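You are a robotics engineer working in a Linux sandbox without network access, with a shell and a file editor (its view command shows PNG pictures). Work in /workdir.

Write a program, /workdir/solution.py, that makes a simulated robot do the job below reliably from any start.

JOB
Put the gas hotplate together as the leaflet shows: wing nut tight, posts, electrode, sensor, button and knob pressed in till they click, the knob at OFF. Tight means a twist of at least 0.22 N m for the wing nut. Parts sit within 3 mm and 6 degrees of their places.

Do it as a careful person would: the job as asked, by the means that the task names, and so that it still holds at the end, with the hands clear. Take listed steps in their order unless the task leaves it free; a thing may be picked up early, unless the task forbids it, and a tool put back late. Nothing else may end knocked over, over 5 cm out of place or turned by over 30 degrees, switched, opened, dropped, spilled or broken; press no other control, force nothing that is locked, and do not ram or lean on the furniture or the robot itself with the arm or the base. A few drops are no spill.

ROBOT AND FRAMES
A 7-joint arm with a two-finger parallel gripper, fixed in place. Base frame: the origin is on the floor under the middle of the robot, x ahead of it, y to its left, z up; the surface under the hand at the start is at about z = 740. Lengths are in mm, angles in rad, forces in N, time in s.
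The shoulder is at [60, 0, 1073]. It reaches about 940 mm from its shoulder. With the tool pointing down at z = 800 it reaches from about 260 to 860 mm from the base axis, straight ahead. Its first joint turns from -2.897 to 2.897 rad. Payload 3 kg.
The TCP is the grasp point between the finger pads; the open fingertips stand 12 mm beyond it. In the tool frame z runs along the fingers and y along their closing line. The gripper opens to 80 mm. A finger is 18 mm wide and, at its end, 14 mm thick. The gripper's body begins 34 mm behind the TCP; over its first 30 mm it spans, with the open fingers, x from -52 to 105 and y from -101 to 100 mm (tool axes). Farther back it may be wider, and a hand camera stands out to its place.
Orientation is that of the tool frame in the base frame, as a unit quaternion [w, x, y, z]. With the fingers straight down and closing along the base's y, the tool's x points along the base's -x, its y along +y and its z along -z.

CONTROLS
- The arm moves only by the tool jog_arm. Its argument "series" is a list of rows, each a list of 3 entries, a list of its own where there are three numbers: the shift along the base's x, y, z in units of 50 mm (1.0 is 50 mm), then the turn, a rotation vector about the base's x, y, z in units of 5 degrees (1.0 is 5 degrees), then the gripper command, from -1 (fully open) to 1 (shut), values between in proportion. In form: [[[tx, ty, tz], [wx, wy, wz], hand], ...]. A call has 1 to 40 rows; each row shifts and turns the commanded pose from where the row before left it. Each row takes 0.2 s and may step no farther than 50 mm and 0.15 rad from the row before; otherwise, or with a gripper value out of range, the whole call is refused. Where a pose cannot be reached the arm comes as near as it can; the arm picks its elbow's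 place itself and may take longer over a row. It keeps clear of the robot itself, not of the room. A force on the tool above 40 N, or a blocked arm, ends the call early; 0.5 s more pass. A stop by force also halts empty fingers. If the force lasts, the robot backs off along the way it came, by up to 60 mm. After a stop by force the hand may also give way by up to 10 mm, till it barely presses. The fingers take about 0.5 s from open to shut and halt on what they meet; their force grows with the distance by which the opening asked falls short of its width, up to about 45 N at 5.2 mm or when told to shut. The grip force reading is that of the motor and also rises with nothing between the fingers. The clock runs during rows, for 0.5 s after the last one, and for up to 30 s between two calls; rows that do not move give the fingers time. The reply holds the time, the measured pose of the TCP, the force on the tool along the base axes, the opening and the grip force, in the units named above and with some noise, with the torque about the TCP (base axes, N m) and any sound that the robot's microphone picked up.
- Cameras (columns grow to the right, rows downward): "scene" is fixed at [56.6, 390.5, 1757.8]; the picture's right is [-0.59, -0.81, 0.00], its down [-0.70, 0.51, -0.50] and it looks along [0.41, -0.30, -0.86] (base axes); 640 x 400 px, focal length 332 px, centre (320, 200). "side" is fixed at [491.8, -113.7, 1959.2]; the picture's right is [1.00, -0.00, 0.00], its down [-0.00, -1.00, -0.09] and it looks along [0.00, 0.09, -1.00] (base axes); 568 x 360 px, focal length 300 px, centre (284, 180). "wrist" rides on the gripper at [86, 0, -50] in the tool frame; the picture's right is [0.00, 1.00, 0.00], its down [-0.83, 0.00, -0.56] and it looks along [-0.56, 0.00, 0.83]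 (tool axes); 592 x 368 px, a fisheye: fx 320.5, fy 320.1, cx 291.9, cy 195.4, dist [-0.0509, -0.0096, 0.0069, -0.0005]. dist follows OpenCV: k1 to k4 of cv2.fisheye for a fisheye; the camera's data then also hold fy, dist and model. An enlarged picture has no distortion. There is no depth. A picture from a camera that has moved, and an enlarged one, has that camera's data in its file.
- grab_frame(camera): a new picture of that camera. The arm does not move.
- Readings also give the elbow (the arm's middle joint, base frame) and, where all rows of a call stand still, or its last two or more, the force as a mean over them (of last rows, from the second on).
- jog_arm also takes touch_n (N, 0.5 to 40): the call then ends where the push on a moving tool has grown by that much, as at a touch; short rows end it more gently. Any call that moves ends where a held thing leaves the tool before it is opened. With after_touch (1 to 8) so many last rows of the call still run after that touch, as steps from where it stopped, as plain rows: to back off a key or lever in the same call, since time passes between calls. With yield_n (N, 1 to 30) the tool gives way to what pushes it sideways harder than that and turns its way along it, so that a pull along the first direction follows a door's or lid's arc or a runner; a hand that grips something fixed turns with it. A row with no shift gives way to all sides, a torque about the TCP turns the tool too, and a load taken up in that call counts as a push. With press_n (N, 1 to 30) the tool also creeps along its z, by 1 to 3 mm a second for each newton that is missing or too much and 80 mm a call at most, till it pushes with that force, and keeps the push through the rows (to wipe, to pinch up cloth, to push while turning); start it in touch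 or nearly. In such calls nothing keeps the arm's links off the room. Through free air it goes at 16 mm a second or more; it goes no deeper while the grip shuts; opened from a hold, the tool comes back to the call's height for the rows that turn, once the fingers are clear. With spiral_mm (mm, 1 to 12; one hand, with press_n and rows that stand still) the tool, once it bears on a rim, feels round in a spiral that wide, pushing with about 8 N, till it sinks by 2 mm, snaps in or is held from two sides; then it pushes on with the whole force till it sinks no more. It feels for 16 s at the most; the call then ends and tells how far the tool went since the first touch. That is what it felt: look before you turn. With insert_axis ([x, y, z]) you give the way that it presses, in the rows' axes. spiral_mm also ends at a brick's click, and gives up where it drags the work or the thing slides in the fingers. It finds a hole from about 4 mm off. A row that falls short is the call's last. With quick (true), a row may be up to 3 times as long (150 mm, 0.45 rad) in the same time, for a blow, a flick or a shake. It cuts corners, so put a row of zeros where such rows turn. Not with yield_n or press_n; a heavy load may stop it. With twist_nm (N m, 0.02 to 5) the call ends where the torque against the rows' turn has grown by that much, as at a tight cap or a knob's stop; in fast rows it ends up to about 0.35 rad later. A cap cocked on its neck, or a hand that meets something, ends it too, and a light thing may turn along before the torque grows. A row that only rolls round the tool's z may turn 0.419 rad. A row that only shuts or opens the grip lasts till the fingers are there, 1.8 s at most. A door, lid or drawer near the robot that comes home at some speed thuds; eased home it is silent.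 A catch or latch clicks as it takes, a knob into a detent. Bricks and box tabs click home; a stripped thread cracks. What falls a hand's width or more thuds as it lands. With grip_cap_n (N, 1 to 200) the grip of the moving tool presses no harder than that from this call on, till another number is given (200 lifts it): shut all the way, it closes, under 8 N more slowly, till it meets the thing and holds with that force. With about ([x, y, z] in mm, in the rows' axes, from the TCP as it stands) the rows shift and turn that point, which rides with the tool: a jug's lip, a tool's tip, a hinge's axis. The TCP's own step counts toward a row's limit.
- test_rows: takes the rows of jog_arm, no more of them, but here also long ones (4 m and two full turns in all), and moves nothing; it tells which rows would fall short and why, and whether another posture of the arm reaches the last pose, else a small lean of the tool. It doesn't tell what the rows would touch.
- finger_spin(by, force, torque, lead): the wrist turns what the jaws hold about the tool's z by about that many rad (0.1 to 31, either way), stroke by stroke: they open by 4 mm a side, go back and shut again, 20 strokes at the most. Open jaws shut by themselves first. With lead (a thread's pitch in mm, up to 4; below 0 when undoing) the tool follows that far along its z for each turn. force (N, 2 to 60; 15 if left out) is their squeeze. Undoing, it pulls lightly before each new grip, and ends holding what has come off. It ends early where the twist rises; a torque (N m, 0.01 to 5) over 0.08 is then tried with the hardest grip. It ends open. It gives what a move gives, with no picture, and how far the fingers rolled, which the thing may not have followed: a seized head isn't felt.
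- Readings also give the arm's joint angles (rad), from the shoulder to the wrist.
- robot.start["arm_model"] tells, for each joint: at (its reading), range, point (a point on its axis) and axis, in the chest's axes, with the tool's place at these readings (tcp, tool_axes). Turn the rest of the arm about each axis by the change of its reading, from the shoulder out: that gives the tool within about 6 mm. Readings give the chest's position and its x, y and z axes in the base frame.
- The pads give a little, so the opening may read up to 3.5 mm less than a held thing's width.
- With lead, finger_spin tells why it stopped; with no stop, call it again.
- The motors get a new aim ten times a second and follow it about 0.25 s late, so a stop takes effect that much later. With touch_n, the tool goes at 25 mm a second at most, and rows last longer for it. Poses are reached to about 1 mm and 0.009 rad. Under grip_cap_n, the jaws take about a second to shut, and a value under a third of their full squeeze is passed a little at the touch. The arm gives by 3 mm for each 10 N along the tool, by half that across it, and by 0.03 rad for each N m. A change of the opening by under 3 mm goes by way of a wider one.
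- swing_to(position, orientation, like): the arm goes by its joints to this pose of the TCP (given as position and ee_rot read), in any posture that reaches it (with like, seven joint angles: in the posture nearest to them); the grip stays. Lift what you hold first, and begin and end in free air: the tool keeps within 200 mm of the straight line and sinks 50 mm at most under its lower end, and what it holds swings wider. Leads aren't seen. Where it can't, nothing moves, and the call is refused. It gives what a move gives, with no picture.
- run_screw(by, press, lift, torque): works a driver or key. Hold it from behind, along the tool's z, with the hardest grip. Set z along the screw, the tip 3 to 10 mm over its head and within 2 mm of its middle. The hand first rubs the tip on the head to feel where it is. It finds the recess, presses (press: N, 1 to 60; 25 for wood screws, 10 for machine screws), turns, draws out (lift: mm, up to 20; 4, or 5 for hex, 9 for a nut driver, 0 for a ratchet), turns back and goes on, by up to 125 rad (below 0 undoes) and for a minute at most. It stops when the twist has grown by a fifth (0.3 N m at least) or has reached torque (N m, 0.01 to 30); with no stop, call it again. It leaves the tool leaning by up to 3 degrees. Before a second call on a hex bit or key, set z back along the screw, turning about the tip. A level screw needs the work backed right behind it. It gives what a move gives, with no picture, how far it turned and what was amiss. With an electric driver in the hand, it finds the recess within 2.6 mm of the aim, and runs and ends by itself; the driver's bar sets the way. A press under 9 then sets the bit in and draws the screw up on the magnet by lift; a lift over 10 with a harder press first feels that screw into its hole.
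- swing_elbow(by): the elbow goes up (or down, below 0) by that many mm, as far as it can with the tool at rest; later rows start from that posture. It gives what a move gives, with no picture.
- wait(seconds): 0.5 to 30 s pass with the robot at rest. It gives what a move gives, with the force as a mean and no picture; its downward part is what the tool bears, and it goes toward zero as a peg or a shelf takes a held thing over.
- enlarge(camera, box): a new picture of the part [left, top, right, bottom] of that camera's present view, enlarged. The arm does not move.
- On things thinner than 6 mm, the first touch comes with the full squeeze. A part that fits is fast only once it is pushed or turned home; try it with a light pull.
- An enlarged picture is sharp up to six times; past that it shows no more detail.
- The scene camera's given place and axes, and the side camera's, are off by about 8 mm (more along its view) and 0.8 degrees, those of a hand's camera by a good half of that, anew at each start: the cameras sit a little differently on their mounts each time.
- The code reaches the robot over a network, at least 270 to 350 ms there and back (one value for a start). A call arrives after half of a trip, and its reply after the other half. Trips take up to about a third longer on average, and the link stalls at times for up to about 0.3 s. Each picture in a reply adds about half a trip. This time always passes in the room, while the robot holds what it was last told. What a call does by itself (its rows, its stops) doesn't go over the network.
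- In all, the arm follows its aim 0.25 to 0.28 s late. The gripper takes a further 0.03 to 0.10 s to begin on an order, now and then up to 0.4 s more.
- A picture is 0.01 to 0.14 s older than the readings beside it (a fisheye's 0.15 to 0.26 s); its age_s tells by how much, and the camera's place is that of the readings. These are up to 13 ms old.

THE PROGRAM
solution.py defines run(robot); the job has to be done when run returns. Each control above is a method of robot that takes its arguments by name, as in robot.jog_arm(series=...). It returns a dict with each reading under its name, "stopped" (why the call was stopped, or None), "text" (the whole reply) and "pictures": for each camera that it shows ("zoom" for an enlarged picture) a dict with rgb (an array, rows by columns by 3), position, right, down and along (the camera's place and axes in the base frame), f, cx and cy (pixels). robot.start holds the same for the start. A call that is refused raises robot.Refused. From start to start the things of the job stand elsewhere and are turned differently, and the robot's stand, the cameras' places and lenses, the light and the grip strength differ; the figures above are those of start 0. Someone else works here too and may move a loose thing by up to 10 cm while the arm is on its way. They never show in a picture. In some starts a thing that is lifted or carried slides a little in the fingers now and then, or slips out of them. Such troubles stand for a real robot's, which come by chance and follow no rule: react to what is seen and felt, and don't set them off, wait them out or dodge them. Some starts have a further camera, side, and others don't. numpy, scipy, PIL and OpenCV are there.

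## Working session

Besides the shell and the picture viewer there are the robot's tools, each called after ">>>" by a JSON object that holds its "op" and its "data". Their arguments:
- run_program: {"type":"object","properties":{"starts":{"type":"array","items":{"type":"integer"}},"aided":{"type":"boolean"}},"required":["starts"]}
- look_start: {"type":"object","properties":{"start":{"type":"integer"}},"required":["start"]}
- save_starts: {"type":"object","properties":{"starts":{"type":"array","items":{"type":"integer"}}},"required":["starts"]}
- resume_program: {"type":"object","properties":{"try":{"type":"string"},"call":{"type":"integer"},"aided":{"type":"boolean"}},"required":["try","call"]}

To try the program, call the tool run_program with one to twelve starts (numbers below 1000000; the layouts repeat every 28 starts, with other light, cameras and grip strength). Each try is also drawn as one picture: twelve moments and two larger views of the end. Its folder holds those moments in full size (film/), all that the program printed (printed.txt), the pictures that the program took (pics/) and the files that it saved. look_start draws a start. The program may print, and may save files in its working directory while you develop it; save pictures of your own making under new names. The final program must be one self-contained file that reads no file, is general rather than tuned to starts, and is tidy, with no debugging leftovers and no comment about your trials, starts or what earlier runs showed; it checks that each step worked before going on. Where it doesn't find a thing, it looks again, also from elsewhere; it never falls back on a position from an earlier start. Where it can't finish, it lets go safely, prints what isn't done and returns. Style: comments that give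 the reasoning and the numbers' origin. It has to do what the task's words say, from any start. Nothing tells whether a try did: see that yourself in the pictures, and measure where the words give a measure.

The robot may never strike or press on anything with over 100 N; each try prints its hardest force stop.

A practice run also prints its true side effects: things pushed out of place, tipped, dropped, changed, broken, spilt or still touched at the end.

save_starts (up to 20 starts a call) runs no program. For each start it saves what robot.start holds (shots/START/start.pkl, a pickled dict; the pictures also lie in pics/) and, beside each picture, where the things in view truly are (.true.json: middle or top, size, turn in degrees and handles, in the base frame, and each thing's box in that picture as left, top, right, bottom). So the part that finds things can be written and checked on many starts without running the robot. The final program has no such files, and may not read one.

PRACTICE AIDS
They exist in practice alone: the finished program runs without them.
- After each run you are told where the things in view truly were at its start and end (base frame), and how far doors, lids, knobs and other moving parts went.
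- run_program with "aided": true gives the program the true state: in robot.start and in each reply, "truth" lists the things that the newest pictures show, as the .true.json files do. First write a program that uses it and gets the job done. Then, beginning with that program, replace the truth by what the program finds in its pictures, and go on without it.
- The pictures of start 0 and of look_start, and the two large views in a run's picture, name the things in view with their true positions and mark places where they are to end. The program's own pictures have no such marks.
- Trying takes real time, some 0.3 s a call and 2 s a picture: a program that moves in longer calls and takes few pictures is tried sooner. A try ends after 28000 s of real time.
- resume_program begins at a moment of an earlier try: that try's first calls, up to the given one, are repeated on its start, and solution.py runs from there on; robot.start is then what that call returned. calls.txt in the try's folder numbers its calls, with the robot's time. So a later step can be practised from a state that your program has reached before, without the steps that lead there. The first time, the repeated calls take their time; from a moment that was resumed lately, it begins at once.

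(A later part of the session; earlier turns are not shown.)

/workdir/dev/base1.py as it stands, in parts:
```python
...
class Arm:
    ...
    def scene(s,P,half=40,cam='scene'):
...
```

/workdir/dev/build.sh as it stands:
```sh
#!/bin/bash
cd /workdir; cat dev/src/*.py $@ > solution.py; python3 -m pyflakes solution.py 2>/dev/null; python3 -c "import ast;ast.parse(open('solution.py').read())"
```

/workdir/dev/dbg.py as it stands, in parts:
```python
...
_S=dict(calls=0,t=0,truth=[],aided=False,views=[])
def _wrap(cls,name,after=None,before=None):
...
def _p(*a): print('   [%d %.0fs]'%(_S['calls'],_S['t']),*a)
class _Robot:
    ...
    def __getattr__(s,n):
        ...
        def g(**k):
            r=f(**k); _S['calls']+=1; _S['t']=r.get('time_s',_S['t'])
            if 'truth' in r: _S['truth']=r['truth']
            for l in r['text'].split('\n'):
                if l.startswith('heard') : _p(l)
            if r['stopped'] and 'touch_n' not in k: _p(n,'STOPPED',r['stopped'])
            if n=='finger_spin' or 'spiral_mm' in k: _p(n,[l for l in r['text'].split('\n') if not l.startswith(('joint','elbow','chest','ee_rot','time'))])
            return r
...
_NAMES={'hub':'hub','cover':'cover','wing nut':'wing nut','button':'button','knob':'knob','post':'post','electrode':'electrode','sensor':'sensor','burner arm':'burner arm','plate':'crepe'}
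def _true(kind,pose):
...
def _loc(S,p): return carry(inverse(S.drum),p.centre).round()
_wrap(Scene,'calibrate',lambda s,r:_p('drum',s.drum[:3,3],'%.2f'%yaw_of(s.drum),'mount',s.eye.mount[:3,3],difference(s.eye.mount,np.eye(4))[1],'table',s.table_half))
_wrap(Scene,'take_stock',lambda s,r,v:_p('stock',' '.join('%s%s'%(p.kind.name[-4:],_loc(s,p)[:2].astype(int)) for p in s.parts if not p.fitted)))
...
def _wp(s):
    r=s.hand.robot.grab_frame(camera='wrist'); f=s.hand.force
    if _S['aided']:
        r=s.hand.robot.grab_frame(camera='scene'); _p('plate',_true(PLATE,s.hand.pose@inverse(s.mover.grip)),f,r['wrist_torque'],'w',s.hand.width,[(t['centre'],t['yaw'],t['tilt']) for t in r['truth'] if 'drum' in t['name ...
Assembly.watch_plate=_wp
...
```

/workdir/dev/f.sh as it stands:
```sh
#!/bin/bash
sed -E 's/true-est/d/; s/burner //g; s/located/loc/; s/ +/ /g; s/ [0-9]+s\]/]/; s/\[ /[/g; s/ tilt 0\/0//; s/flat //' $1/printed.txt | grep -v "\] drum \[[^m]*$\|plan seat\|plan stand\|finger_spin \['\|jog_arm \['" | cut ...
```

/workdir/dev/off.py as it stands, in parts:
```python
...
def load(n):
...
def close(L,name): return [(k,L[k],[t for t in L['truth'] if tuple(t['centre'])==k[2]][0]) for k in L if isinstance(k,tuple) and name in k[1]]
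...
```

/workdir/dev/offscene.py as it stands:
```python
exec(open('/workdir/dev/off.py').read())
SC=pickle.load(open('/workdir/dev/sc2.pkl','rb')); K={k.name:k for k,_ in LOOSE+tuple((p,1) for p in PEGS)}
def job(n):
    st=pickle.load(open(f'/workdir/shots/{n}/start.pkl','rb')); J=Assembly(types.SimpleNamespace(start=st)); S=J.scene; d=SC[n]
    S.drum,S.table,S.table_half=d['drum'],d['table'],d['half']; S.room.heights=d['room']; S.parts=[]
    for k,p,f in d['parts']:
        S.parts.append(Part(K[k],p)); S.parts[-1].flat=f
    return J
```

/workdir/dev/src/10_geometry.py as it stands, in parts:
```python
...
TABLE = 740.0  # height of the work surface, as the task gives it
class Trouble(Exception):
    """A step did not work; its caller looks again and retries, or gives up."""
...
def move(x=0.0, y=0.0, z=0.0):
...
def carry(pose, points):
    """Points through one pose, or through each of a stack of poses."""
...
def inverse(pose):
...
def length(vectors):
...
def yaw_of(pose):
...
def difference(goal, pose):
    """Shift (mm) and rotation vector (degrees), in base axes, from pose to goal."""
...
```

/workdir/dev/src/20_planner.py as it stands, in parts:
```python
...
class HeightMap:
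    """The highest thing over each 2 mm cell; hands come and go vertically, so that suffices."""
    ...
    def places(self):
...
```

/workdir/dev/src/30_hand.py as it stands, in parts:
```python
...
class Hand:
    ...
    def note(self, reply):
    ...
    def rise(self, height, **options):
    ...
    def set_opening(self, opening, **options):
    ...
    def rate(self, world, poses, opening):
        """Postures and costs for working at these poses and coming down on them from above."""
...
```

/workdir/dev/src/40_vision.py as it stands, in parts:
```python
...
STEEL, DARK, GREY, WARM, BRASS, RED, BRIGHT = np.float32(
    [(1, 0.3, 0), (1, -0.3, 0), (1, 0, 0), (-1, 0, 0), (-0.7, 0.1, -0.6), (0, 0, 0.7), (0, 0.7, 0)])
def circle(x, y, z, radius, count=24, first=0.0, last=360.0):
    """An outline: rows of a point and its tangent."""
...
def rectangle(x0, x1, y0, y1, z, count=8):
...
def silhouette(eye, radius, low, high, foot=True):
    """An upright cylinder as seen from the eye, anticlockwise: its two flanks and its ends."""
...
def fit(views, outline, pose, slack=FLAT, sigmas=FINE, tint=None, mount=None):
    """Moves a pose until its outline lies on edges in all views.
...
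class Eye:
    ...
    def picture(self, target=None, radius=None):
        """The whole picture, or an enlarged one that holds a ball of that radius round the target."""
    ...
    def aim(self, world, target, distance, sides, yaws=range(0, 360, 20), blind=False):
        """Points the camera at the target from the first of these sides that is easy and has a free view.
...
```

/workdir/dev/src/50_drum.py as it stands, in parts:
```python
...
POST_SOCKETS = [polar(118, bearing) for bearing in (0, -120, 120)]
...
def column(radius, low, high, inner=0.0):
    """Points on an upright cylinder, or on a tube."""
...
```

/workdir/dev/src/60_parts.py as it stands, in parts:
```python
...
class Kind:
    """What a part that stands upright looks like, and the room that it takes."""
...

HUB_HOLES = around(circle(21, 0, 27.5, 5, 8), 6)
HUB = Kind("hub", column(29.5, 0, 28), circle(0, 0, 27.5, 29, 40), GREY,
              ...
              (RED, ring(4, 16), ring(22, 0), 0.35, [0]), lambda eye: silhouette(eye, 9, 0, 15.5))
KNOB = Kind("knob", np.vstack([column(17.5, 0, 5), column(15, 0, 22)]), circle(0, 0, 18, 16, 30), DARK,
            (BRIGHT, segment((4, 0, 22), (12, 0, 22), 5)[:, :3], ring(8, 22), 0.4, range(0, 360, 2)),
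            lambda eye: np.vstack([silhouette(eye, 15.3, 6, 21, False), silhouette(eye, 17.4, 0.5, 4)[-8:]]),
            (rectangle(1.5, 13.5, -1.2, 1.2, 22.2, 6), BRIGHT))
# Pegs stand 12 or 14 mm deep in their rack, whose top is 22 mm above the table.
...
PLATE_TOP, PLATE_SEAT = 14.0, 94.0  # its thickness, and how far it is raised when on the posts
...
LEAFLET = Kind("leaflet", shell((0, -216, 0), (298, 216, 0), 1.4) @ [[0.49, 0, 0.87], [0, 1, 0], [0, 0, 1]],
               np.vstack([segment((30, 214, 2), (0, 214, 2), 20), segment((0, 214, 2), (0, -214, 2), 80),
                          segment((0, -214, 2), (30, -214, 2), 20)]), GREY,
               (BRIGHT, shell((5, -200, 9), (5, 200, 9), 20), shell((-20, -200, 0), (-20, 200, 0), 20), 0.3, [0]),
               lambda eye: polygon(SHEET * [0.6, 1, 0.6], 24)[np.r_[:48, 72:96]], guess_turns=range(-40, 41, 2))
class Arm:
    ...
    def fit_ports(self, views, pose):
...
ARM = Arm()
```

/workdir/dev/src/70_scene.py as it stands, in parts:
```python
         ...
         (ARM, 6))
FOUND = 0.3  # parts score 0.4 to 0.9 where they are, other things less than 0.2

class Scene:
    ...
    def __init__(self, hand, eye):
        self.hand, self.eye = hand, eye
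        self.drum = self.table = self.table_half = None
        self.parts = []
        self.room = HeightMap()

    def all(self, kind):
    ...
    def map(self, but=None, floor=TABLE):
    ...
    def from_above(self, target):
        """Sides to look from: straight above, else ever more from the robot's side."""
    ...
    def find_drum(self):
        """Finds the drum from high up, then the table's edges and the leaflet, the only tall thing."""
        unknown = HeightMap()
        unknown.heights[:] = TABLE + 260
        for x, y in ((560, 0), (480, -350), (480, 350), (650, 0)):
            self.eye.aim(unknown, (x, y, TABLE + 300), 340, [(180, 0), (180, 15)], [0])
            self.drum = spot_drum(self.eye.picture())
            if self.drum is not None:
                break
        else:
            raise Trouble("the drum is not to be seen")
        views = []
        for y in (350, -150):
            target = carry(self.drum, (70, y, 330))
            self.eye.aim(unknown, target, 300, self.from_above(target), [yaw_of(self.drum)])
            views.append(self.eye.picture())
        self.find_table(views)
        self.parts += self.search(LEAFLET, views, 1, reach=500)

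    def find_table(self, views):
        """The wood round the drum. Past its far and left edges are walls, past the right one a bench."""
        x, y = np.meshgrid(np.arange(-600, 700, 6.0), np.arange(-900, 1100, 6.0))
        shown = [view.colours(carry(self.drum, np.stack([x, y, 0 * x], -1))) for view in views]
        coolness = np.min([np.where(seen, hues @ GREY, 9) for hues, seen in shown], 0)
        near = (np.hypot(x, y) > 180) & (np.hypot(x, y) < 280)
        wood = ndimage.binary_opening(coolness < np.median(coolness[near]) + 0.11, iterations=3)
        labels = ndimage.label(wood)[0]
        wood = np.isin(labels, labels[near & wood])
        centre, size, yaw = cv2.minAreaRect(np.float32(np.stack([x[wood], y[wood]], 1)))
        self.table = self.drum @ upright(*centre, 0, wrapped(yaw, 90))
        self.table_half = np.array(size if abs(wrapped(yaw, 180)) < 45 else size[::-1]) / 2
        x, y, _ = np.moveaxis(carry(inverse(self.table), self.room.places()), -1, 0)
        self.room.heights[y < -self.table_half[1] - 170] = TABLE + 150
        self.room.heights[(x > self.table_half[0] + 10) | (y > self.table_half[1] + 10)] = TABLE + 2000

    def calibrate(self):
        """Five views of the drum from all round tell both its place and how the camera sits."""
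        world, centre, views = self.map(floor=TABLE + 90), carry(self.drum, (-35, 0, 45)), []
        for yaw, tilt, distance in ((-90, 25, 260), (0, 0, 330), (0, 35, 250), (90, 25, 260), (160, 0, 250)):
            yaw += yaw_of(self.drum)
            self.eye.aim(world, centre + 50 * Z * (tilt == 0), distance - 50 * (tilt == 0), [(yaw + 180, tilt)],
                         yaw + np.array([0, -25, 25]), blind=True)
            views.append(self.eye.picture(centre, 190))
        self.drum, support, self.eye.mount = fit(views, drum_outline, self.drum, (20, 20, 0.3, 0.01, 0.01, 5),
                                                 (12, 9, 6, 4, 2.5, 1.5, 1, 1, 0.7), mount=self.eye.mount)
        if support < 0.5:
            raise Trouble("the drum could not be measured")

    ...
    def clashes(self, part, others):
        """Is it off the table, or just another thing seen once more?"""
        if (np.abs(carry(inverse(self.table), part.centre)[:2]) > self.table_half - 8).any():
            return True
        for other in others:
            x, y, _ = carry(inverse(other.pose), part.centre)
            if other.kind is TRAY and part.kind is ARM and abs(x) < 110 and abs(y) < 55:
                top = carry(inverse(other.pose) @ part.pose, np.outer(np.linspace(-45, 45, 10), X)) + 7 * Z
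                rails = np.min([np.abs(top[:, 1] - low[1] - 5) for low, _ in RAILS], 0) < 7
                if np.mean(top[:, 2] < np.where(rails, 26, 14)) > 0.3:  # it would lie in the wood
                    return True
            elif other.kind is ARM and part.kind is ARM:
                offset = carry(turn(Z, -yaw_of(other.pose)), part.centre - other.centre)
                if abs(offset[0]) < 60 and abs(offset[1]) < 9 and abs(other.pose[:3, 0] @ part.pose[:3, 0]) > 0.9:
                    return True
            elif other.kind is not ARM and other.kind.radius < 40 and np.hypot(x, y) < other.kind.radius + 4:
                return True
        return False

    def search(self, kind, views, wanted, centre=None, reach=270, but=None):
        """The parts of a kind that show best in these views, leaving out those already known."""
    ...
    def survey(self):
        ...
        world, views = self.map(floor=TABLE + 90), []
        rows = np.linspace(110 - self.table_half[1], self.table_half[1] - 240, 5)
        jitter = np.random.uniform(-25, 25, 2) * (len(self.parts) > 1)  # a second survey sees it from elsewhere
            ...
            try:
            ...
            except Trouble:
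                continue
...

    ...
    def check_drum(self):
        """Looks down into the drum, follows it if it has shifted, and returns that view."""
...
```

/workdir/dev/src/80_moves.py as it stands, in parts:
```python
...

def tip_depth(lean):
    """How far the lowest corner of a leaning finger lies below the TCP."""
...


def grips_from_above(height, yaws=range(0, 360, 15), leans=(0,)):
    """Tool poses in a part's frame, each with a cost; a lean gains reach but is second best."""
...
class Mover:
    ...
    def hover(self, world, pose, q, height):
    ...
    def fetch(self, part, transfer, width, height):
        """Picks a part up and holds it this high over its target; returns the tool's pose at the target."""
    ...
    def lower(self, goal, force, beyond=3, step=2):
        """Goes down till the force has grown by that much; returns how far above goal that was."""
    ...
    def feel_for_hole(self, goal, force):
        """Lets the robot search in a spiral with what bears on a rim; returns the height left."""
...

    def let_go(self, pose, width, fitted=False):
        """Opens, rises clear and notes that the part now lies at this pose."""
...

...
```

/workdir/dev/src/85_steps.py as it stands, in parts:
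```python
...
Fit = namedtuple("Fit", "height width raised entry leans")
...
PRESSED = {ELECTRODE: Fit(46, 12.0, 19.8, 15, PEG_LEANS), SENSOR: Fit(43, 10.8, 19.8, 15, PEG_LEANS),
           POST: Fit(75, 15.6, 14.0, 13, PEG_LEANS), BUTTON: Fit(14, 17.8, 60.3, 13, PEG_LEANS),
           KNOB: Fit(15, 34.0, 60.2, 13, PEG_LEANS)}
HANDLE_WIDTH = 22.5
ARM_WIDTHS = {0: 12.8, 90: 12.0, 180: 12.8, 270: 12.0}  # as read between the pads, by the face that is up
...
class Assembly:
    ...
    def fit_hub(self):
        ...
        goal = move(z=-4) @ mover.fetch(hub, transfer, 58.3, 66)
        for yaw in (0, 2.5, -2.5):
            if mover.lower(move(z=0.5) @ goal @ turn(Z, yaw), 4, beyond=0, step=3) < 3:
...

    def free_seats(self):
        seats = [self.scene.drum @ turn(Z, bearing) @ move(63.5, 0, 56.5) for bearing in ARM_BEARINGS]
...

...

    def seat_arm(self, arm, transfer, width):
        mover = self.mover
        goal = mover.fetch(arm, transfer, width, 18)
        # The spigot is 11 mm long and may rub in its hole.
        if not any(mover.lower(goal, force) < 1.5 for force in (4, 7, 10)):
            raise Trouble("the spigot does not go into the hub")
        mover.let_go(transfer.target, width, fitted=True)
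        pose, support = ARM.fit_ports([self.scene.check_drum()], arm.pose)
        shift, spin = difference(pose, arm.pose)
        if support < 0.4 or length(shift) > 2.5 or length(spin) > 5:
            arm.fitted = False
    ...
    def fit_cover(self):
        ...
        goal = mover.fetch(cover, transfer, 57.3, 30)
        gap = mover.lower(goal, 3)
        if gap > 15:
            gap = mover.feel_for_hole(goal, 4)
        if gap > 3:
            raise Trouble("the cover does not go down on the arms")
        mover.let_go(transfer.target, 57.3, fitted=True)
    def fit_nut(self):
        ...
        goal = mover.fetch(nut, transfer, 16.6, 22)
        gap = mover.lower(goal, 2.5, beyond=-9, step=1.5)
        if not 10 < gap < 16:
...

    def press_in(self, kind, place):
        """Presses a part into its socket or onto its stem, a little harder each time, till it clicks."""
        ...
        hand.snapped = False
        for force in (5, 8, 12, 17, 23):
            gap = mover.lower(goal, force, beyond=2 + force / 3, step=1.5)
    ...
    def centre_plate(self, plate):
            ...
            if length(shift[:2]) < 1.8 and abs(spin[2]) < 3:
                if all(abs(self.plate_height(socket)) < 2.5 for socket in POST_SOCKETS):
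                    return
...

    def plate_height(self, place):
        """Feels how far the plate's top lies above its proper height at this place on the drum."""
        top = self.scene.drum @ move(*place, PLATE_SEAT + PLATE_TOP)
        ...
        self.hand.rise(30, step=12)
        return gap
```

View /tmp/a.png

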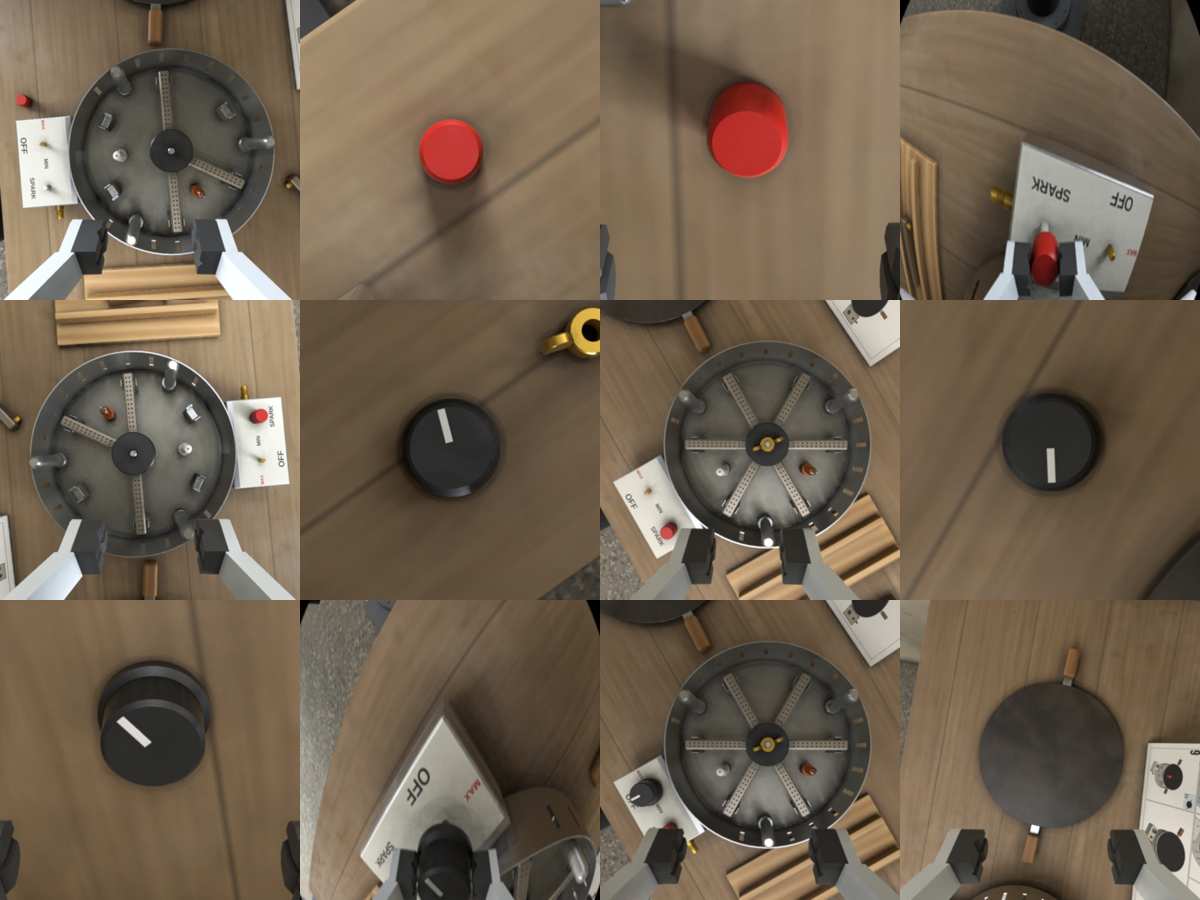

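```bash
cd /workdir; python3 - <<'E'
def sub(f,*pairs):
    p='dev/src/'+f; s=open(p).read()
    for a,b in pairs:
        if isinstance(a,tuple):
            i=s.index(a[0]); j=s.index(a[1],i); s=s[:i]+b+s[j:]
        else:
            assert s.count(a)==1,(f,a,s.count(a)); s=s.replace(a,b)
    open(p,'w').write(s)
import inspect
open('dev/sub.py','w').write('''def sub(f,*pairs):
    p='/workdir/dev/src/'+f; s=open(p).read()
    for a,b in pairs:
        if isinstance(a,tuple):
            i=s.index(a[0]); j=s.index(a[1],i) if a[1] else len(s); s=s[:i]+b+s[j:]
        else:
            assert s.count(a)==1,(f,a,s.count(a)); s=s.replace(a,b)
    open(p,'w').write(s)
''')
sub('60_parts.py',
('''KNOB = Kind("knob", np.vstack([column(17.5, 0, 5), column(15, 0, 22)])''','''KNOB = Kind("knob", np.vstack([column(18, 0, 5), column(15, 0, 22)])'''),
('''            lambda eye: np.vstack([silhouette(eye, 15.3, 6, 21, False), silhouette(eye, 17.4, 0.5, 4)[-8:]]),
            (rectangle''','''            knob_outline, (rectangle'''),
('''HUB_HOLES = ''','''def knob_outline(eye):
    """The skirt's edge and the top's, each where it stands out beyond the other."""
    discs = (17.9, 2), (15.1, 21)
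    parts = []
    for (radius, z), (other_radius, other_z) in zip(discs, discs[::-1]):
        rim = circle(0, 0, z, radius, 30)
        there = rim[:, :3] + (eye - rim[:, :3]) * (other_z - z) / (eye[2] - z)
        parts.append(rim[length(there[:, :2]) > other_radius + 0.5])
    return np.vstack(parts)


HUB_HOLES = '''))
sub('70_scene.py',
(('        views = []\n        for y in (350, -150):','    def calibrate'),'''        views = []
        for y in (350, -150):
            target = carry(self.drum, (-60, y, 320))
            self.eye.aim(unknown, target, 280, self.from_above(target), [yaw_of(self.drum)])
            views.append(self.eye.picture())
        self.find_table(views)
        self.parts += self.search(LEAFLET, views, 1, reach=600)

    def find_table(self, views):
        """Past the table's far and left edges are walls, past the right one a bench."""
        edge = rectangle(-TABLE_HALF[0], TABLE_HALF[0], -TABLE_HALF[1], TABLE_HALF[1], 0, 80)
        guesses = [self.drum @ move(x, y) for x in (20, 120) for y in (-60, 60, 180)]
        self.table, support = max((fit(views, lambda eye: edge, guess, (80, 80, 0.01, 0.01, 0.01, 4),
                                       (20, 14, 9, 6, 4, 2.5), WARM) for guess in guesses), key=lambda f: f[1])
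        self.dbg_table = support
        if support < 0.25:
            raise Trouble("the table's edges are not to be seen")
        x, y, _ = np.moveaxis(carry(inverse(self.table), self.room.places()), -1, 0)
        self.room.heights[y < -TABLE_HALF[1] - 170] = TABLE + 150
        self.room.heights[(x > TABLE_HALF[0] + 10) | (y > TABLE_HALF[1] + 10)] = TABLE + 2000

'''),
("self.drum = self.table = self.table_half = None","self.drum = self.table = None"),
("> self.table_half - 8","> TABLE_HALF - 8"),
("np.linspace(110 - self.table_half[1], self.table_half[1] - 240, 5)","np.linspace(110 - TABLE_HALF[1], TABLE_HALF[1] - 240, 5)"),
("FOUND = 0.3 ","TABLE_HALF = np.array([360.0, 618.0])\nFOUND = 0.3 "))
sub('80_moves.py',
('''    def let_go(self''','''    def insert(self, goal, forces):
        """Lowers a part that may rub in its hole, or miss it by a little; True if it is home.

        A part that has slid down in the fingers is home that much sooner, and firm there.
        """
        before = np.inf
        for force in forces:
            gap = self.lower(goal, force)
            if gap < 1.2 or (gap < SLIDE and before - gap < 0.6):
                return True
            before = gap
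        return gap < SLIDE or self.feel_for_hole(goal, forces[-1]) < SLIDE

    def feel_height(self, top, force=2):
        """Touches a level surface with the shut fingertips; returns how far above that pose it lies."""
        hand, world = self.hand, self.scene.map()
        grips, costs = (np.array(column) for column in zip(*grips_from_above(12, leans=(0, 20, -20))))
        q, effort = hand.rate(world, move(z=3) @ top @ grips, 0)
        k = (costs + effort + 0.5 * length(q - hand.q)).argmin()
        hand.set_opening(0)
        self.hover(world, top @ grips[k], q[k], 16)
        gap = self.lower(top @ grips[k], force, beyond=4 + force, step=1.5)
        hand.rise(force + 2, step=1.5)
        hand.rise(25, step=12)
        return gap

    def let_go(self'''),
('''def tip_depth(lean):''','''SLIDE = 5.5  # how far a part may slide down between the pads and still be held


def tip_depth(lean):'''))
sub('85_steps.py',
("BUTTON: Fit(14, 17.8,","BUTTON: Fit(17, 18.0,"),
("KNOB: Fit(15, 34.0,","KNOB: Fit(19, 30.0,"),
("HANDLE_WIDTH = 22.5","HANDLE_WIDTH = 22.0"),
(("        for yaw in (0, 2.5, -2.5):","    def free_seats"),'''        # The hexagon is 10 mm high.
        if mover.lower(goal, 4, beyond=0, step=3) > 3 and mover.lower(goal, 8, beyond=0) > 3:
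            if mover.feel_for_hole(goal, 6) > 3:
                raise Trouble("the hub does not go onto the hexagon")
        mover.let_go(move(z=-7) @ transfer.target, 58.3, fitted=True)

'''),
(("        # The spigot is 11 mm long and may rub","            raise Trouble(\"the spigot"),'''        goal = self.sight_arm(transfer.target)
        if not mover.insert(goal, (4, 7, 10)):
'''),
('''        goal = mover.fetch(arm, transfer, width, 18)
''','''        mover.fetch(arm, transfer, width, 20)
'''),
('''    def seat_arm(self''','''    def sight_arm(self, seat):
        """Measures by its ports how the arm sits in the fingers, and lines it up over the seat."""
        hand, mover = self.hand, self.mover
        expected = hand.pose @ inverse(mover.grip)
        pose, support = ARM.fit_ports([self.eye.picture(expected[:3, 3], 55)], expected)
        self.dbg_sight = pose, support, expected
        return seat @ mover.grip

    def seat_arm(self'''),
(("        gap = mover.lower(goal, 3)\n        if gap > 15","            raise Trouble(\"the cover"),'''        if not mover.insert(goal, (4, 7, 10)):
'''),
(("        gap = mover.lower(goal, 2.5, beyond=-9","    def press_in"),'''        # The thread takes hold 9 mm above the cover; higher up, the nut stands on the stud's tip.
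        gap = mover.lower(goal, 3, beyond=-6, step=1.5)
        if not 6.5 < gap < 12 + SLIDE:
            raise Trouble("the wing nut does not meet the stud")
        hand.load = None
        for _ in range(8):
            reply = hand.note(hand.robot.finger_spin(by=25, force=20, torque=0.35, lead=1.25))
            hand.aim, hand.opening = hand.pose, hand.width
            if "too hard" in reply["text"]:
                break
        travel = gap - (hand.pose[2, 3] - goal[2, 3])
        self.dbg_nut = travel
        mover.let_go(transfer.target, 30, fitted=True)
        if "too hard" not in reply["text"] or travel < 6.5:
            raise Trouble("the wing nut is not tight on the cover")

'''),
(("        for force in (5, 8, 12, 17, 23):","        self.scene.check_drum()\n\n    def plate_path"),'''        for force in (5, 8, 10):
            gap = mover.lower(goal, force, beyond=2 + force / 3, step=1.5)
            if gap > SLIDE + 2 and not hand.snapped:
                gap = mover.feel_for_hole(goal, force)
                goal = move(*(hand.pose - goal)[:2, 3]) @ goal
            if hand.snapped:
                break
        if not hand.snapped and gap > SLIDE + 2:
            raise Trouble(f"the {kind.name} does not go in")
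        mover.let_go(transfer.target, how.width, fitted=True)
        # Held fingers add friction; a press from above does not.
        for force in (10, 14, 20):
            if not hand.snapped:
                mover.feel_height(transfer.target @ move(z=kind.solid[:, 2].max()), force)
        if not hand.snapped:
            raise Trouble(f"the {kind.name} does not click")
'''),
("                if all(abs(self.plate_height(socket)) < 2.5 for socket in POST_SOCKETS):","""                tops = [scene.drum @ move(*socket, PLATE_SEAT + PLATE_TOP) for socket in POST_SOCKETS]
                if all(abs(mover.feel_height(top)) < 2.5 for top in tops):"""),
(("\n    def plate_height(self","        return gap\n"),""),
("        pass\n        return gap\n","        pass\n"))
s=open('dev/dbg.py').read()
s=s.replace("'table',s.table_half","'table',carry(inverse(s.drum),s.table[:3,3]),'%.2f'%s.dbg_table")
s=s.replace("f,r['wrist_torque'],'w'","f,_S.get('tq'),'w'").replace("            if 'truth' in r:","            _S['tq']=r.get('wrist_torque',_S.get('tq'))\n            if 'truth' in r:")
s+='''
def _sa(s,r,seat):
    pose,sup,exp=s.dbg_sight; d=inverse(exp)@pose
    _p('sight %.2f'%sup,*difference(d,np.eye(4)),_true(ARM,pose))
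_wrap(Assembly,'sight_arm',_sa)
_wrap(Assembly,'fit_nut',lambda s,r:_p('travel %.1f'%s.dbg_nut))
_wrap(Mover,'feel_for_hole',lambda s,r,*a:_p('spiral gap %.1f'%r))
def _rec(s):
    if s.held is not None and s.hand.load is None:
        D=inverse(s.scene.drum); _p('DROP',s.held.kind.name,'hand',carry(D,s.hand.pose[:3,3]).round(),'from',carry(D,s.origin[0][:3,3]).round())
        if _S['aided']:
            T=[]
            for c in ('scene','wrist'):
                T+=[(tuple(carry(D,t['centre']).round()),t['tilt']) for t in s.hand.robot.grab_frame(camera=c)['truth'] if _NAMES[s.held.kind.name] in t['name']]
            known=[carry(D,p.centre) for p in s.scene.all(s.held.kind)]
            _p('  now',[(np.array(c),t) for c,t in set(T) if all(length((k-c)[:2])>10 for k in known)])
_wrap(Mover,'recover',None,_rec)
'''
open('dev/dbg.py','w').write(s)
s=open('dev/offscene.py').read().replace("S.drum,S.table,S.table_half=d['drum'],d['table'],d['half']","S.drum,S.table=d['drum'],d['table']"); open('dev/offscene.py','w').write(s)
E
dev/build.sh dev/dbg.py; tail -12 dev/src/85_steps.py
cat > /tmp/t5.py <<'E'
exec(open('/workdir/dev/offscene.py').read())
for n in SC:
    L=load(n); J=job(n); S=J.scene; S.room=HeightMap(); t=time.time()
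    S.find_table(L['high']); print(n,len(L['high']),carry(inverse(S.drum),S.table[:3,3]),carry(inverse(S.drum),SC[n]['table'][:3,3]),round(yaw_of(S.table),1),S.dbg_table,time.time()-t)
E
python3 /tmp/t5.py
```

```text
            shift, spin = difference(seat, plate.pose)
            if length(shift[:2]) < 1.8 and abs(spin[2]) < 3:
                tops = [scene.drum @ move(*socket, PLATE_SEAT + PLATE_TOP) for socket in POST_SOCKETS]
                if all(abs(mover.feel_height(top)) < 2.5 for top in tops):
                    return
            self.take_plate(plate, [seat])
            self.hand.go(seat @ mover.grip, step=1, settle=2)
            mover.let_go(seat, HANDLE_WIDTH, fitted=True)
        raise Trouble("the plate does not settle on the posts")

    def watch_plate(self):
        pass
0 3 [ 66.4 127.6   0. ] [ 66. 132.   0.] -0.1 0.7527543499496473 0.9572265148162842
1 3 [ 71.2 104.7   0. ] [ 72. 108.   0.] -45.6 0.7557301046875691 0.8603758811950684
2 3 [ 71.  105.6   0. ] [ 75. 114.   0.] -45.5 0.7504157248474105 0.8710982799530029
3 3 [ 72.1 104.5   0. ] [ 75. 111.   0.] -0.4 0.7489590113907204 0.8645110130310059
5 3 [ 73.7 108.3   0. ] [ 75.9 115.7  -0. ] 44.8 0.733578620379754 0.8441715240478516
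7 3 [ 71.4 105.1   0. ] [ 72. 111.   0.] 44.6 0.7472890508562193 0.8658959865570068
9 3 [ 60.1 116.4   0. ] [ 62.8 121.9   0. ] -0.3 0.7932290080992448 0.8842637538909912
10 3 [ 72.3 105.2   0. ] [ 75. 114.   0.] -45.4 0.759361139308797 0.8923635482788086
```

```bash
cd /workdir; cat >> dev/dbg.py <<'E'
import builtins as _b, collections as _c
_LOG=[]
def print(*a):
    _LOG.append(' '.join(str(x) for x in a)); open('log.txt','a').write(_LOG[-1]+'\n')
_run2=run
def run(robot):
    open('log.txt','w').close()
    _run2(robot)
    _b.print([l for l in _LOG if l.startswith(('!!!','Not done'))], 'drops',sum('DROP' in l for l in _LOG),'troubles',sum(not l.startswith((' ','!','T')) and not l.endswith('done') for l in _LOG),_LOG[-1])
E
sed -i 's/printed.txt/log.txt/' dev/f.sh; dev/build.sh dev/dbg.py
```

```text
(no output)
```

>>> {"op": "run_program", "data": {"starts": [3,4,5,6,7,8,10,11], "aided": true}}

```text
start 3: the simulator could not run this start; take another

start 4: the simulator could not run this start; take another

start 5: the simulator could not run this start; take another

start 6: the simulator could not run this start; take another

start 7: the simulator could not run this start; take another

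start 8: the simulator could not run this start; take another

start 10: the simulator could not run this start; take another

start 11: the simulator could not run this start; take another
```

```bash
cd /workdir; ls runs | tail -10; ls runs/031* 2>/dev/null | head; free -m; df -h /workdir | tail -1
```

```text
030_start2
030_start5
031_start10
031_start11
031_start3
031_start4
031_start5
031_start6
031_start7
031_start8
runs/031_start10:
log.txt
pics
printed.txt
solution.py

runs/031_start11:
log.txt
pics
printed.txt
               total        used        free      shared  buff/cache   available
Mem:            3987         365        3406          13         441        3621
Swap:              0           0           0
/dev/vda        252G  2.7G   79G   4% /
```

```bash
cd /workdir; for d in runs/031*; do echo $d $(wc -l < $d/log.txt) $(ls $d/pics | wc -l) $(tail -1 $d/log.txt | cut -c1-100) $(cat $d/printed.txt | tail -2 | cut -c1-200); done; ls -la --time-style=full-iso runs/031*/log.txt
```

```text
runs/031_start10 116 188 [333 730s] stock flet[212 283] late[ 4 406] rack[ -5 -345] nsor[ -95 -345] rode[ -50 -345] post
runs/031_start11 114 166 [312 706s] lower 4.0 N gap 1.1 [ 0.2 0.5 -1.2] w 57.9
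runs/031_start3 108 160 [304 723s] finger_spin ['position: [614.9, -39.5, 839.0]', 'wrist_force: [-0.8, -1.0, 1.0]', 'mea
runs/031_start4 121 176 [323 712s] lower 3.0 N gap 12.5 [-0.3 -0.6 -0.2] w 16.8
runs/031_start5 102 194 burner arm 3: done
runs/031_start6 120 172 [323 734s] held w 57.6
runs/031_start7 117 162 [325 753s] lower 1.5 N gap -0.6 [ 0.3 -0.6 0.2] w 12.2
runs/031_start8 132 196 [359 750s] held w 12.3
-rw-r--r-- 1 agent agent 7739 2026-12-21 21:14:46.390993393 +0000 runs/031_start10/log.txt
-rw-r--r-- 1 agent agent 7221 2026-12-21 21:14:42.602993262 +0000 runs/031_start11/log.txt
-rw-r--r-- 1 agent agent 6702 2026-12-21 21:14:46.322993390 +0000 runs/031_start3/log.txt
-rw-r--r-- 1 agent agent 7670 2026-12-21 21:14:07.102992039 +0000 runs/031_start4/log.txt
-rw-r--r-- 1 agent agent 7472 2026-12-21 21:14:24.538992639 +0000 runs/031_start5/log.txt
-rw-r--r-- 1 agent agent 7769 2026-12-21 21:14:38.623527418 +0000 runs/031_start6/log.txt
-rw-r--r-- 1 agent agent 8332 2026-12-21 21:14:39.838993167 +0000 runs/031_start7/log.txt
-rw-r--r-- 1 agent agent 8375 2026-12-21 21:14:40.446993188 +0000 runs/031_start8/log.txt
```

```bash
cd /workdir; dmesg 2>/dev/null | tail -3; for n in 3 4 5 6 7 8 10 11; do echo "== $n"; dev/f.sh runs/031_start$n 150 | grep -v "^ \[[0-9]*\] \(held\|in hand\|loc\|stock\|grasp\|lower\|plan\|sight\|heard: snap\)\|done$" ; done
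```

```text
== 3
 [16] drum [615.6 -39.2 739.6] -0.23 mount [4.5 -3.6 -5.9] [-0.3 -0.2 0.4] table [76. 103.1 0.4] 0.71
== 4
 [16] drum [615.4 -90.7 739.6] 0.11 mount [-0.2 2.1 -5.7] [-0.3 0.4 0.1] table [72. 98.4 0.4] 0.71
arm 3: the fingers missed the arm
 [125] search arm 20 0
 [127] search arm 130 1
arm 4: the arm has been moved
arm 5: the arm has been moved
 [307] jog_arm STOPPED stopped in row 7: it sank and bears again, or is held from two sides; the commanded pose is now the measured one
 [307] spiral gap 1.0
== 5
 [16] drum [534.3 407.3 739.8] 45.43 mount [-1.9 0.1 2.4] [0.2 0.6 -0.5] table [76.9 102.1 0.2] 0.70
 [44] jog_arm STOPPED stopped in row 5: the held thing left the tool; the commanded pose is now the measured one
hub: the part slipped out of the fingers
 [44] DROP hub hand [-192. 234. 56.] from [-192. 233. 31.]
 [46] now [(array([-191., 233., 14.]), 0)]
 [88] search arm 20 0
 [90] search arm 130 0
 [123] heard: thud
 [123] jog_arm STOPPED stopped in row 6: the force on the tool passed its limit at 44 N (the readings are from after the stop); the commanded pose is 
arm 1: the part slipped out of the fingers
 [123] DROP arm hand [13. 368. 125.] from [-210. -243. 17.]
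 [125] now [(array([12., -204., 21.]), 13), (array([7., 371., 62.]), 90)]
 [146] jog_arm STOPPED stopped in row 7: it sank and bears again, or is held from two sides; the commanded pose is now the measured one
 [146] spiral gap -0.2
arm 2: the part slipped out of the fingers
 [161] DROP arm hand [-38. -229. 122.] from [-39. -231. 36.]
 [163] now [(array([-34., -232., 22.]), 0), (array([5., 371., 62.]), 90), (array([12., -204., 21.]), 13)]
 [169] search arm 20 0
 [171] search arm 130 1
 [205] jog_arm STOPPED stopped in row 4: the force on the tool passed its limit at 54 N (the readings are from after the stop); the commanded pose is 
arm 3: the hand could not come down
arm 3: the arm has been moved
 [234] jog_arm STOPPED stopped in row 4: the force on the tool passed its limit at 47 N (the readings are from after the stop); the commanded pose is 
arm 3: the hand could not come down
== 6
 [16] drum [594.4 0.3 740.2] -2.65 mount [0.4 -2. -1.3] [0.4 -0.2 0.5] table [96.4 126.3 -0.2] 0.78
 [213] jog_arm STOPPED stopped in row 7: it sank and bears again, or is held from two sides; the commanded pose is now the measured one
 [213] spiral gap -0.7
arm 6: the arm has been moved
== 7
 [16] drum [569.8 371.4 739.7] 45.12 mount [-1.5 6.1 -6.9] [0.7 0.2 -0.8] table [78.3 105.9 0.3] 0.67
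 [51] jog_arm STOPPED stopped in row 7: it sank and bears again, or is held from two sides; the commanded pose is now the measured one
 [51] spiral gap 4.2
hub: the hub does not go onto the hexagon
arm 2: the arm has been moved
 [192] jog_arm STOPPED stopped in row 7: it sank and bears again, or is held from two sides; the commanded pose is now the measured one
 [192] spiral gap 0.3
arm 5: the fingers missed the arm
arm 6: the fingers missed the arm
== 8
 [16] drum [646.9 -4.5 739.5] 1.97 mount [1. -3.5 2.6] [-0.3 0. -0.4] table [46.4 118.7 0.5] 0.69
arm 4: the arm has been moved
arm 5: the arm has been moved
 [218] jog_arm STOPPED stopped in row 3: the held thing left the tool; the commanded pose is now the measured one
arm 5: the part slipped out of the fingers
 [218] DROP arm hand [10. 409. 44.] from [27. -428. 19.]
 [220] now [(array([-13., 401., 21.]), 90)]
arm 5: the arm cannot be brought to its seat
arm 5: the arm has been moved
== 10
 [16] drum [442.3 -428.3 739.9] -45.18 mount [1.1 -0.4 -2.4] [0.3 -0.2 0.1] table [78. 107.1 0. ] 0.76
arm 1: the arm has been moved
 [114] swing_to STOPPED the force on the tool passed its limit at 47 N (the readings are from after the stop); the commanded pose is now the measured 
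arm 2: the part slipped out of the fingers
 [114] DROP arm hand [28. 117. 133.] from [-117. -134. 21.]
 [116] now [(array([67., 40., 29.]), 90), (array([-88., -260., 22.]), 0)]
 [301] spiral gap 4.4
arm 5: the arm does not lie in its seat
 [311] search arm 20 0
 [313] search arm 130 0
== 11
 [16] drum [406.6 -463.9 739.8] -44.92 mount [-2.9 -2.2 -3.6] [0.2 -0.2 0.5] table [79.8 111.1 0.2] 0.72
arm 2: the arm has been moved
```

```bash
cd /workdir; for n in 3 4 5 6 7 8 10 11; do dev/f.sh runs/031_start$n 150 | grep -B1 -A3 "sight" | grep "in hand\|sight\|lower" | awk '/in hand/{printf "\n%s", $0; next} /sight/{printf " |%s",$0; next} {printf " g%s",$6}' | sed -E 's/\[[0-9]+\] //g; s/yaw [-0-9./]*//g; s/in hand //; s/ w [0-9.]*//; s/ +/ /g'; done | head -60
```

```text
 d [0.7 -1. 0.7] | sight 0.80 [-0.1 0.3 0.1] [-0.1 0.2 -0.1] d [0.7 -1.3 0.6] g8.9 g0.5
 d [0.2 1.2 0.2] | sight 0.79 [-0.5 0.4 0.4] [-0.5 -0.1 0.1] d [-0.2 0.7 -0.2] g0.3
 d [0.6 -0.6 -0.6] | sight 0.80 [-1.6 -0.4 -0.4] [-0.2 -0.2 -0.1] d [-0.9 -0.2 -0.2] g1.0
 d [0. -1.3 0.5] | sight 0.86 [0. -0.4 0.6] [-0.2 -0.1 -0.3] d [-0.4 -1.3 0.9] g7.0 g0.3
 d [1.1 0.4 1.1] tilt 1/0 | sight 0.32 [0.5 0.2 -1. ] [1.1 -2.5 -0.2] d [1.5 1. 2.1] tilt 1/3 g0.3
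 d [0.1 -0.7 0.7] tilt 1/0 | sight 0.83 [1.3 -0.5 0.3] [-0.8 -0.2 0.1] d [-1.3 -0.8 0.4] tilt 1/1 g0.6
 d [-0. 0.5 0.7] | sight 0.87 [0.1 0. 0.7] [0.3 -0.2 0.1] d [-0.1 0.5 -0. ] g0.0
 d [-0. 0.3 0.7] | sight 0.88 [-0.3 0.6 0.6] [0.3 -0.2 0. ] d [0.6 0.6 0.2] g0.5
 d [-0.7 0.5 0.4] | sight 0.89 [0. -0.7 0.1] [0.1 -0.5 -0. ] d [-0.4 1.1 0.3] tilt 0/1 g0.6
 d [1.2 -0. 0.7] | sight 0.39 [3.3 0.8 0.3] [-0.1 -1.6 -0.1] d [3.8 2.4 0.4] tilt 0/2 g1.1
 d [0.8 0.6 0.6] | sight 0.84 [0.1 -0.3 0.3] [-0.3 0.1 -0.1] d [0.5 0.8 0.3] g8.9 g8.5 g0.6
 d [-1.1 0.4 0.7] | sight 0.62 [-0.5 0.8 0.1] [0.3 0.2 -0. ] d [-1.1 1.4 0.6] g0.5
 d [0. -0.3 0.8] | sight 0.88 [-0.1 0.4 0.6] [-0.1 -0.4 0.7] d [-0.2 -0.6 0.2] g7.0 g6.5 g6.2
 d [-1.3 -0. 1.8] tilt 1/0 | sight 0.81 [6. 0.3 1.7] [0.5 -0. 0.4] d [-7. -1.9 0.1] tilt 1/1 g5.9 g5.4
 d [0.6 0.8 1.3] | sight 0.76 [3.5 -0.4 1.1] [-0. -0. 0.7] d [4.1 1.3 0.2] g8.0 g5.3 g2.0
 d [1.2 -0.9 -1.5] | sight 0.86 [-0.5 -0.1 -0.7] [0.1 0.4 -0.3] d [1.7 -1.1 -0.8] g0.8
 d [-2.2 -0.4 0.5] | sight 0.82 [3.9 1. 0.4] [0.1 0.1 -0.5] d [-5.2 -3.1 0.1] g-0.4
 d [-0.7 -0.7 0. ] | sight 0.89 [0.3 -0.9 0.7] [-0.2 -0.4 -0.2] d [0.2 -0.4 -0.7] g-0.2
 d [0.1 1. 0.9] | sight 0.81 [-3. 0.3 0.3] [0.1 -0.2 -0.2] d [0.6 4. 0.6] g9.8 g9.7 g8.7
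 d [0.7 0.1 0.4] tilt 1/0 | sight 0.85 [4.4 -0.5 0.5] [1. 0. -0.3] d [4.7 1.7 0.8] tilt 1/1 g6.4 g-0.0
 d [-0.9 0.5 -0. ] tilt 1/0 | sight 0.88 [0. -0. 0.3] [-0.3 0.3 -0.5] d [-0.9 0.4 -0.4] tilt 1/1 g10.1 g0.3
 d [0.7 0.3 0.2] | sight 0.89 [1.1 -0.5 0.6] [-0.2 0.3 -0.1] d [-0.6 0.5 -0.4] g9.4 g9.1 g-0.2
 d [0.2 1.1 1.1] | sight 0.84 [3.5 0.6 0.5] [-0.3 0.3 0.7] d [0.6 4.6 0.6] tilt 0/1 g0.2
 d [-0.6 0.6 0.3] | sight 0.90 [0.6 -0.5 0.5] [-0.1 0.2 0.3] d [-1.2 0.1 -0.2] tilt 0/1 g8.8 g8.3 g7.8
 d [0.4 -0.9 0.9] | sight 0.89 [-0.9 -0.6 0.6] [-0.2 0.2 -0.1] d [-0.7 -0.7 0.2] g0.6
 d [0.3 -0.7 -0.4] | sight 0.87 [-0.2 0.2 0. ] [-0.2 0.4 -0.1] d [0.4 -1. -0.4] g10.9 g0.9
 d [-1.1 0.7 -0.9] tilt 4/0 | sight 0.17 [1.9 -0.1 1.2] [0.2 0.7 0. ] d [-2.7 1.6 -1.2] tilt 4/1 g3.5 g0.3
 d [0.5 -0.3 0.3] | sight 0.82 [-0.3 -0.5 -0.1] [-0. -0.2 0.1] d [-0. -0. 0.4] g8.3 g7.4 g0.8
 d [0.4 0.2 0.4] | sight 0.76 [-0.9 0.1 -0.1] [0.1 0.4 0. ] d [-1.4 0.8 0.5] g1.1
 d [-0.3 0.3 0.2] tilt 1/0 | sight 0.85 [0.2 0.5 0.3] [0.5 0. 0.1] d [-0.4 0.8 -0.1] tilt 1/1 g1.1
 d [-0. -1. -0.2] tilt 2/0 | sight 0.40 [3.1 0.2 -1.9] [0.2 0.5 0.5] d [-1.1 1.9 1.7] tilt 2/0 g8.4 g2.9 g2.2
 d [0.2 -0.3 -0.3] | sight 0.90 [-0.7 0.6 0.8] [-0.1 0.4 -0.2] d [-0.7 -0.4 -0. ] g7.1 g-0.0
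 d [-0.1 0.2 0.1] | sight 0.87 [-0.4 -0.3 1. ] [0.1 0.3 0. ] d [0.4 0.4 -1. ] g8.4 g8.1 g0.1
 d [0. -0.7 1. ] | sight 0.84 [3. 0.7 0.4] [-0.5 0. -0. ] d [4.1 -0.8 0.6] g0.3
 d [2.9 -12.5 6.3] tilt 13/0 | sight 0.25 [-0.6 -0.1 0.5] [0. 1.5 -0.4] d [2.5 -11.8 5.7] tilt 13/2 g12.6 g12.2 g6.2
 d [-0.5 -0.9 -0.5] tilt 1/0 | sight 0.86 [0.7 -0.6 0.1] [-0.5 0.2 -0. ] d [-0.1 -0.1 -0.6] tilt 1/1 g10.2 g8.7 g2.2
 d [0.3 0.3 0.6] | sight 0.88 [0.2 -0.5 0.3] [0. -0.1 -0.1] d [-0.2 0.5 0.3] g0.8
 d [0.6 -0.2 -0.4] tilt 1/0 | sight 0.88 [-0.7 0.4 0. ] [0.8 -0.1 0.4] d [0.1 0.4 -0.4] tilt 1/1 g7.5 g1.6 g1.4
 d [0.5 1.6 -0.5] | sight 0.82 [-0.6 0.1 0.1] [0. -0.2 -0.1] d [-0.1 1.3 -0.6] g0.8
 d [0.9 -0.1 -0.3] | sight 0.85 [0.1 -0.5 0.4] [-0.4 0.3 -0.1] d [1. 0.4 -0.7] tilt 0/1 g8.9 g1.0
 d [-0.6 0.9 1.8] | sight 0.09 [-0.5 0.3 0.6] [0. -0.7 0.3] d [-0.4 1.4 1.2] tilt 0/1 g-0.2
```

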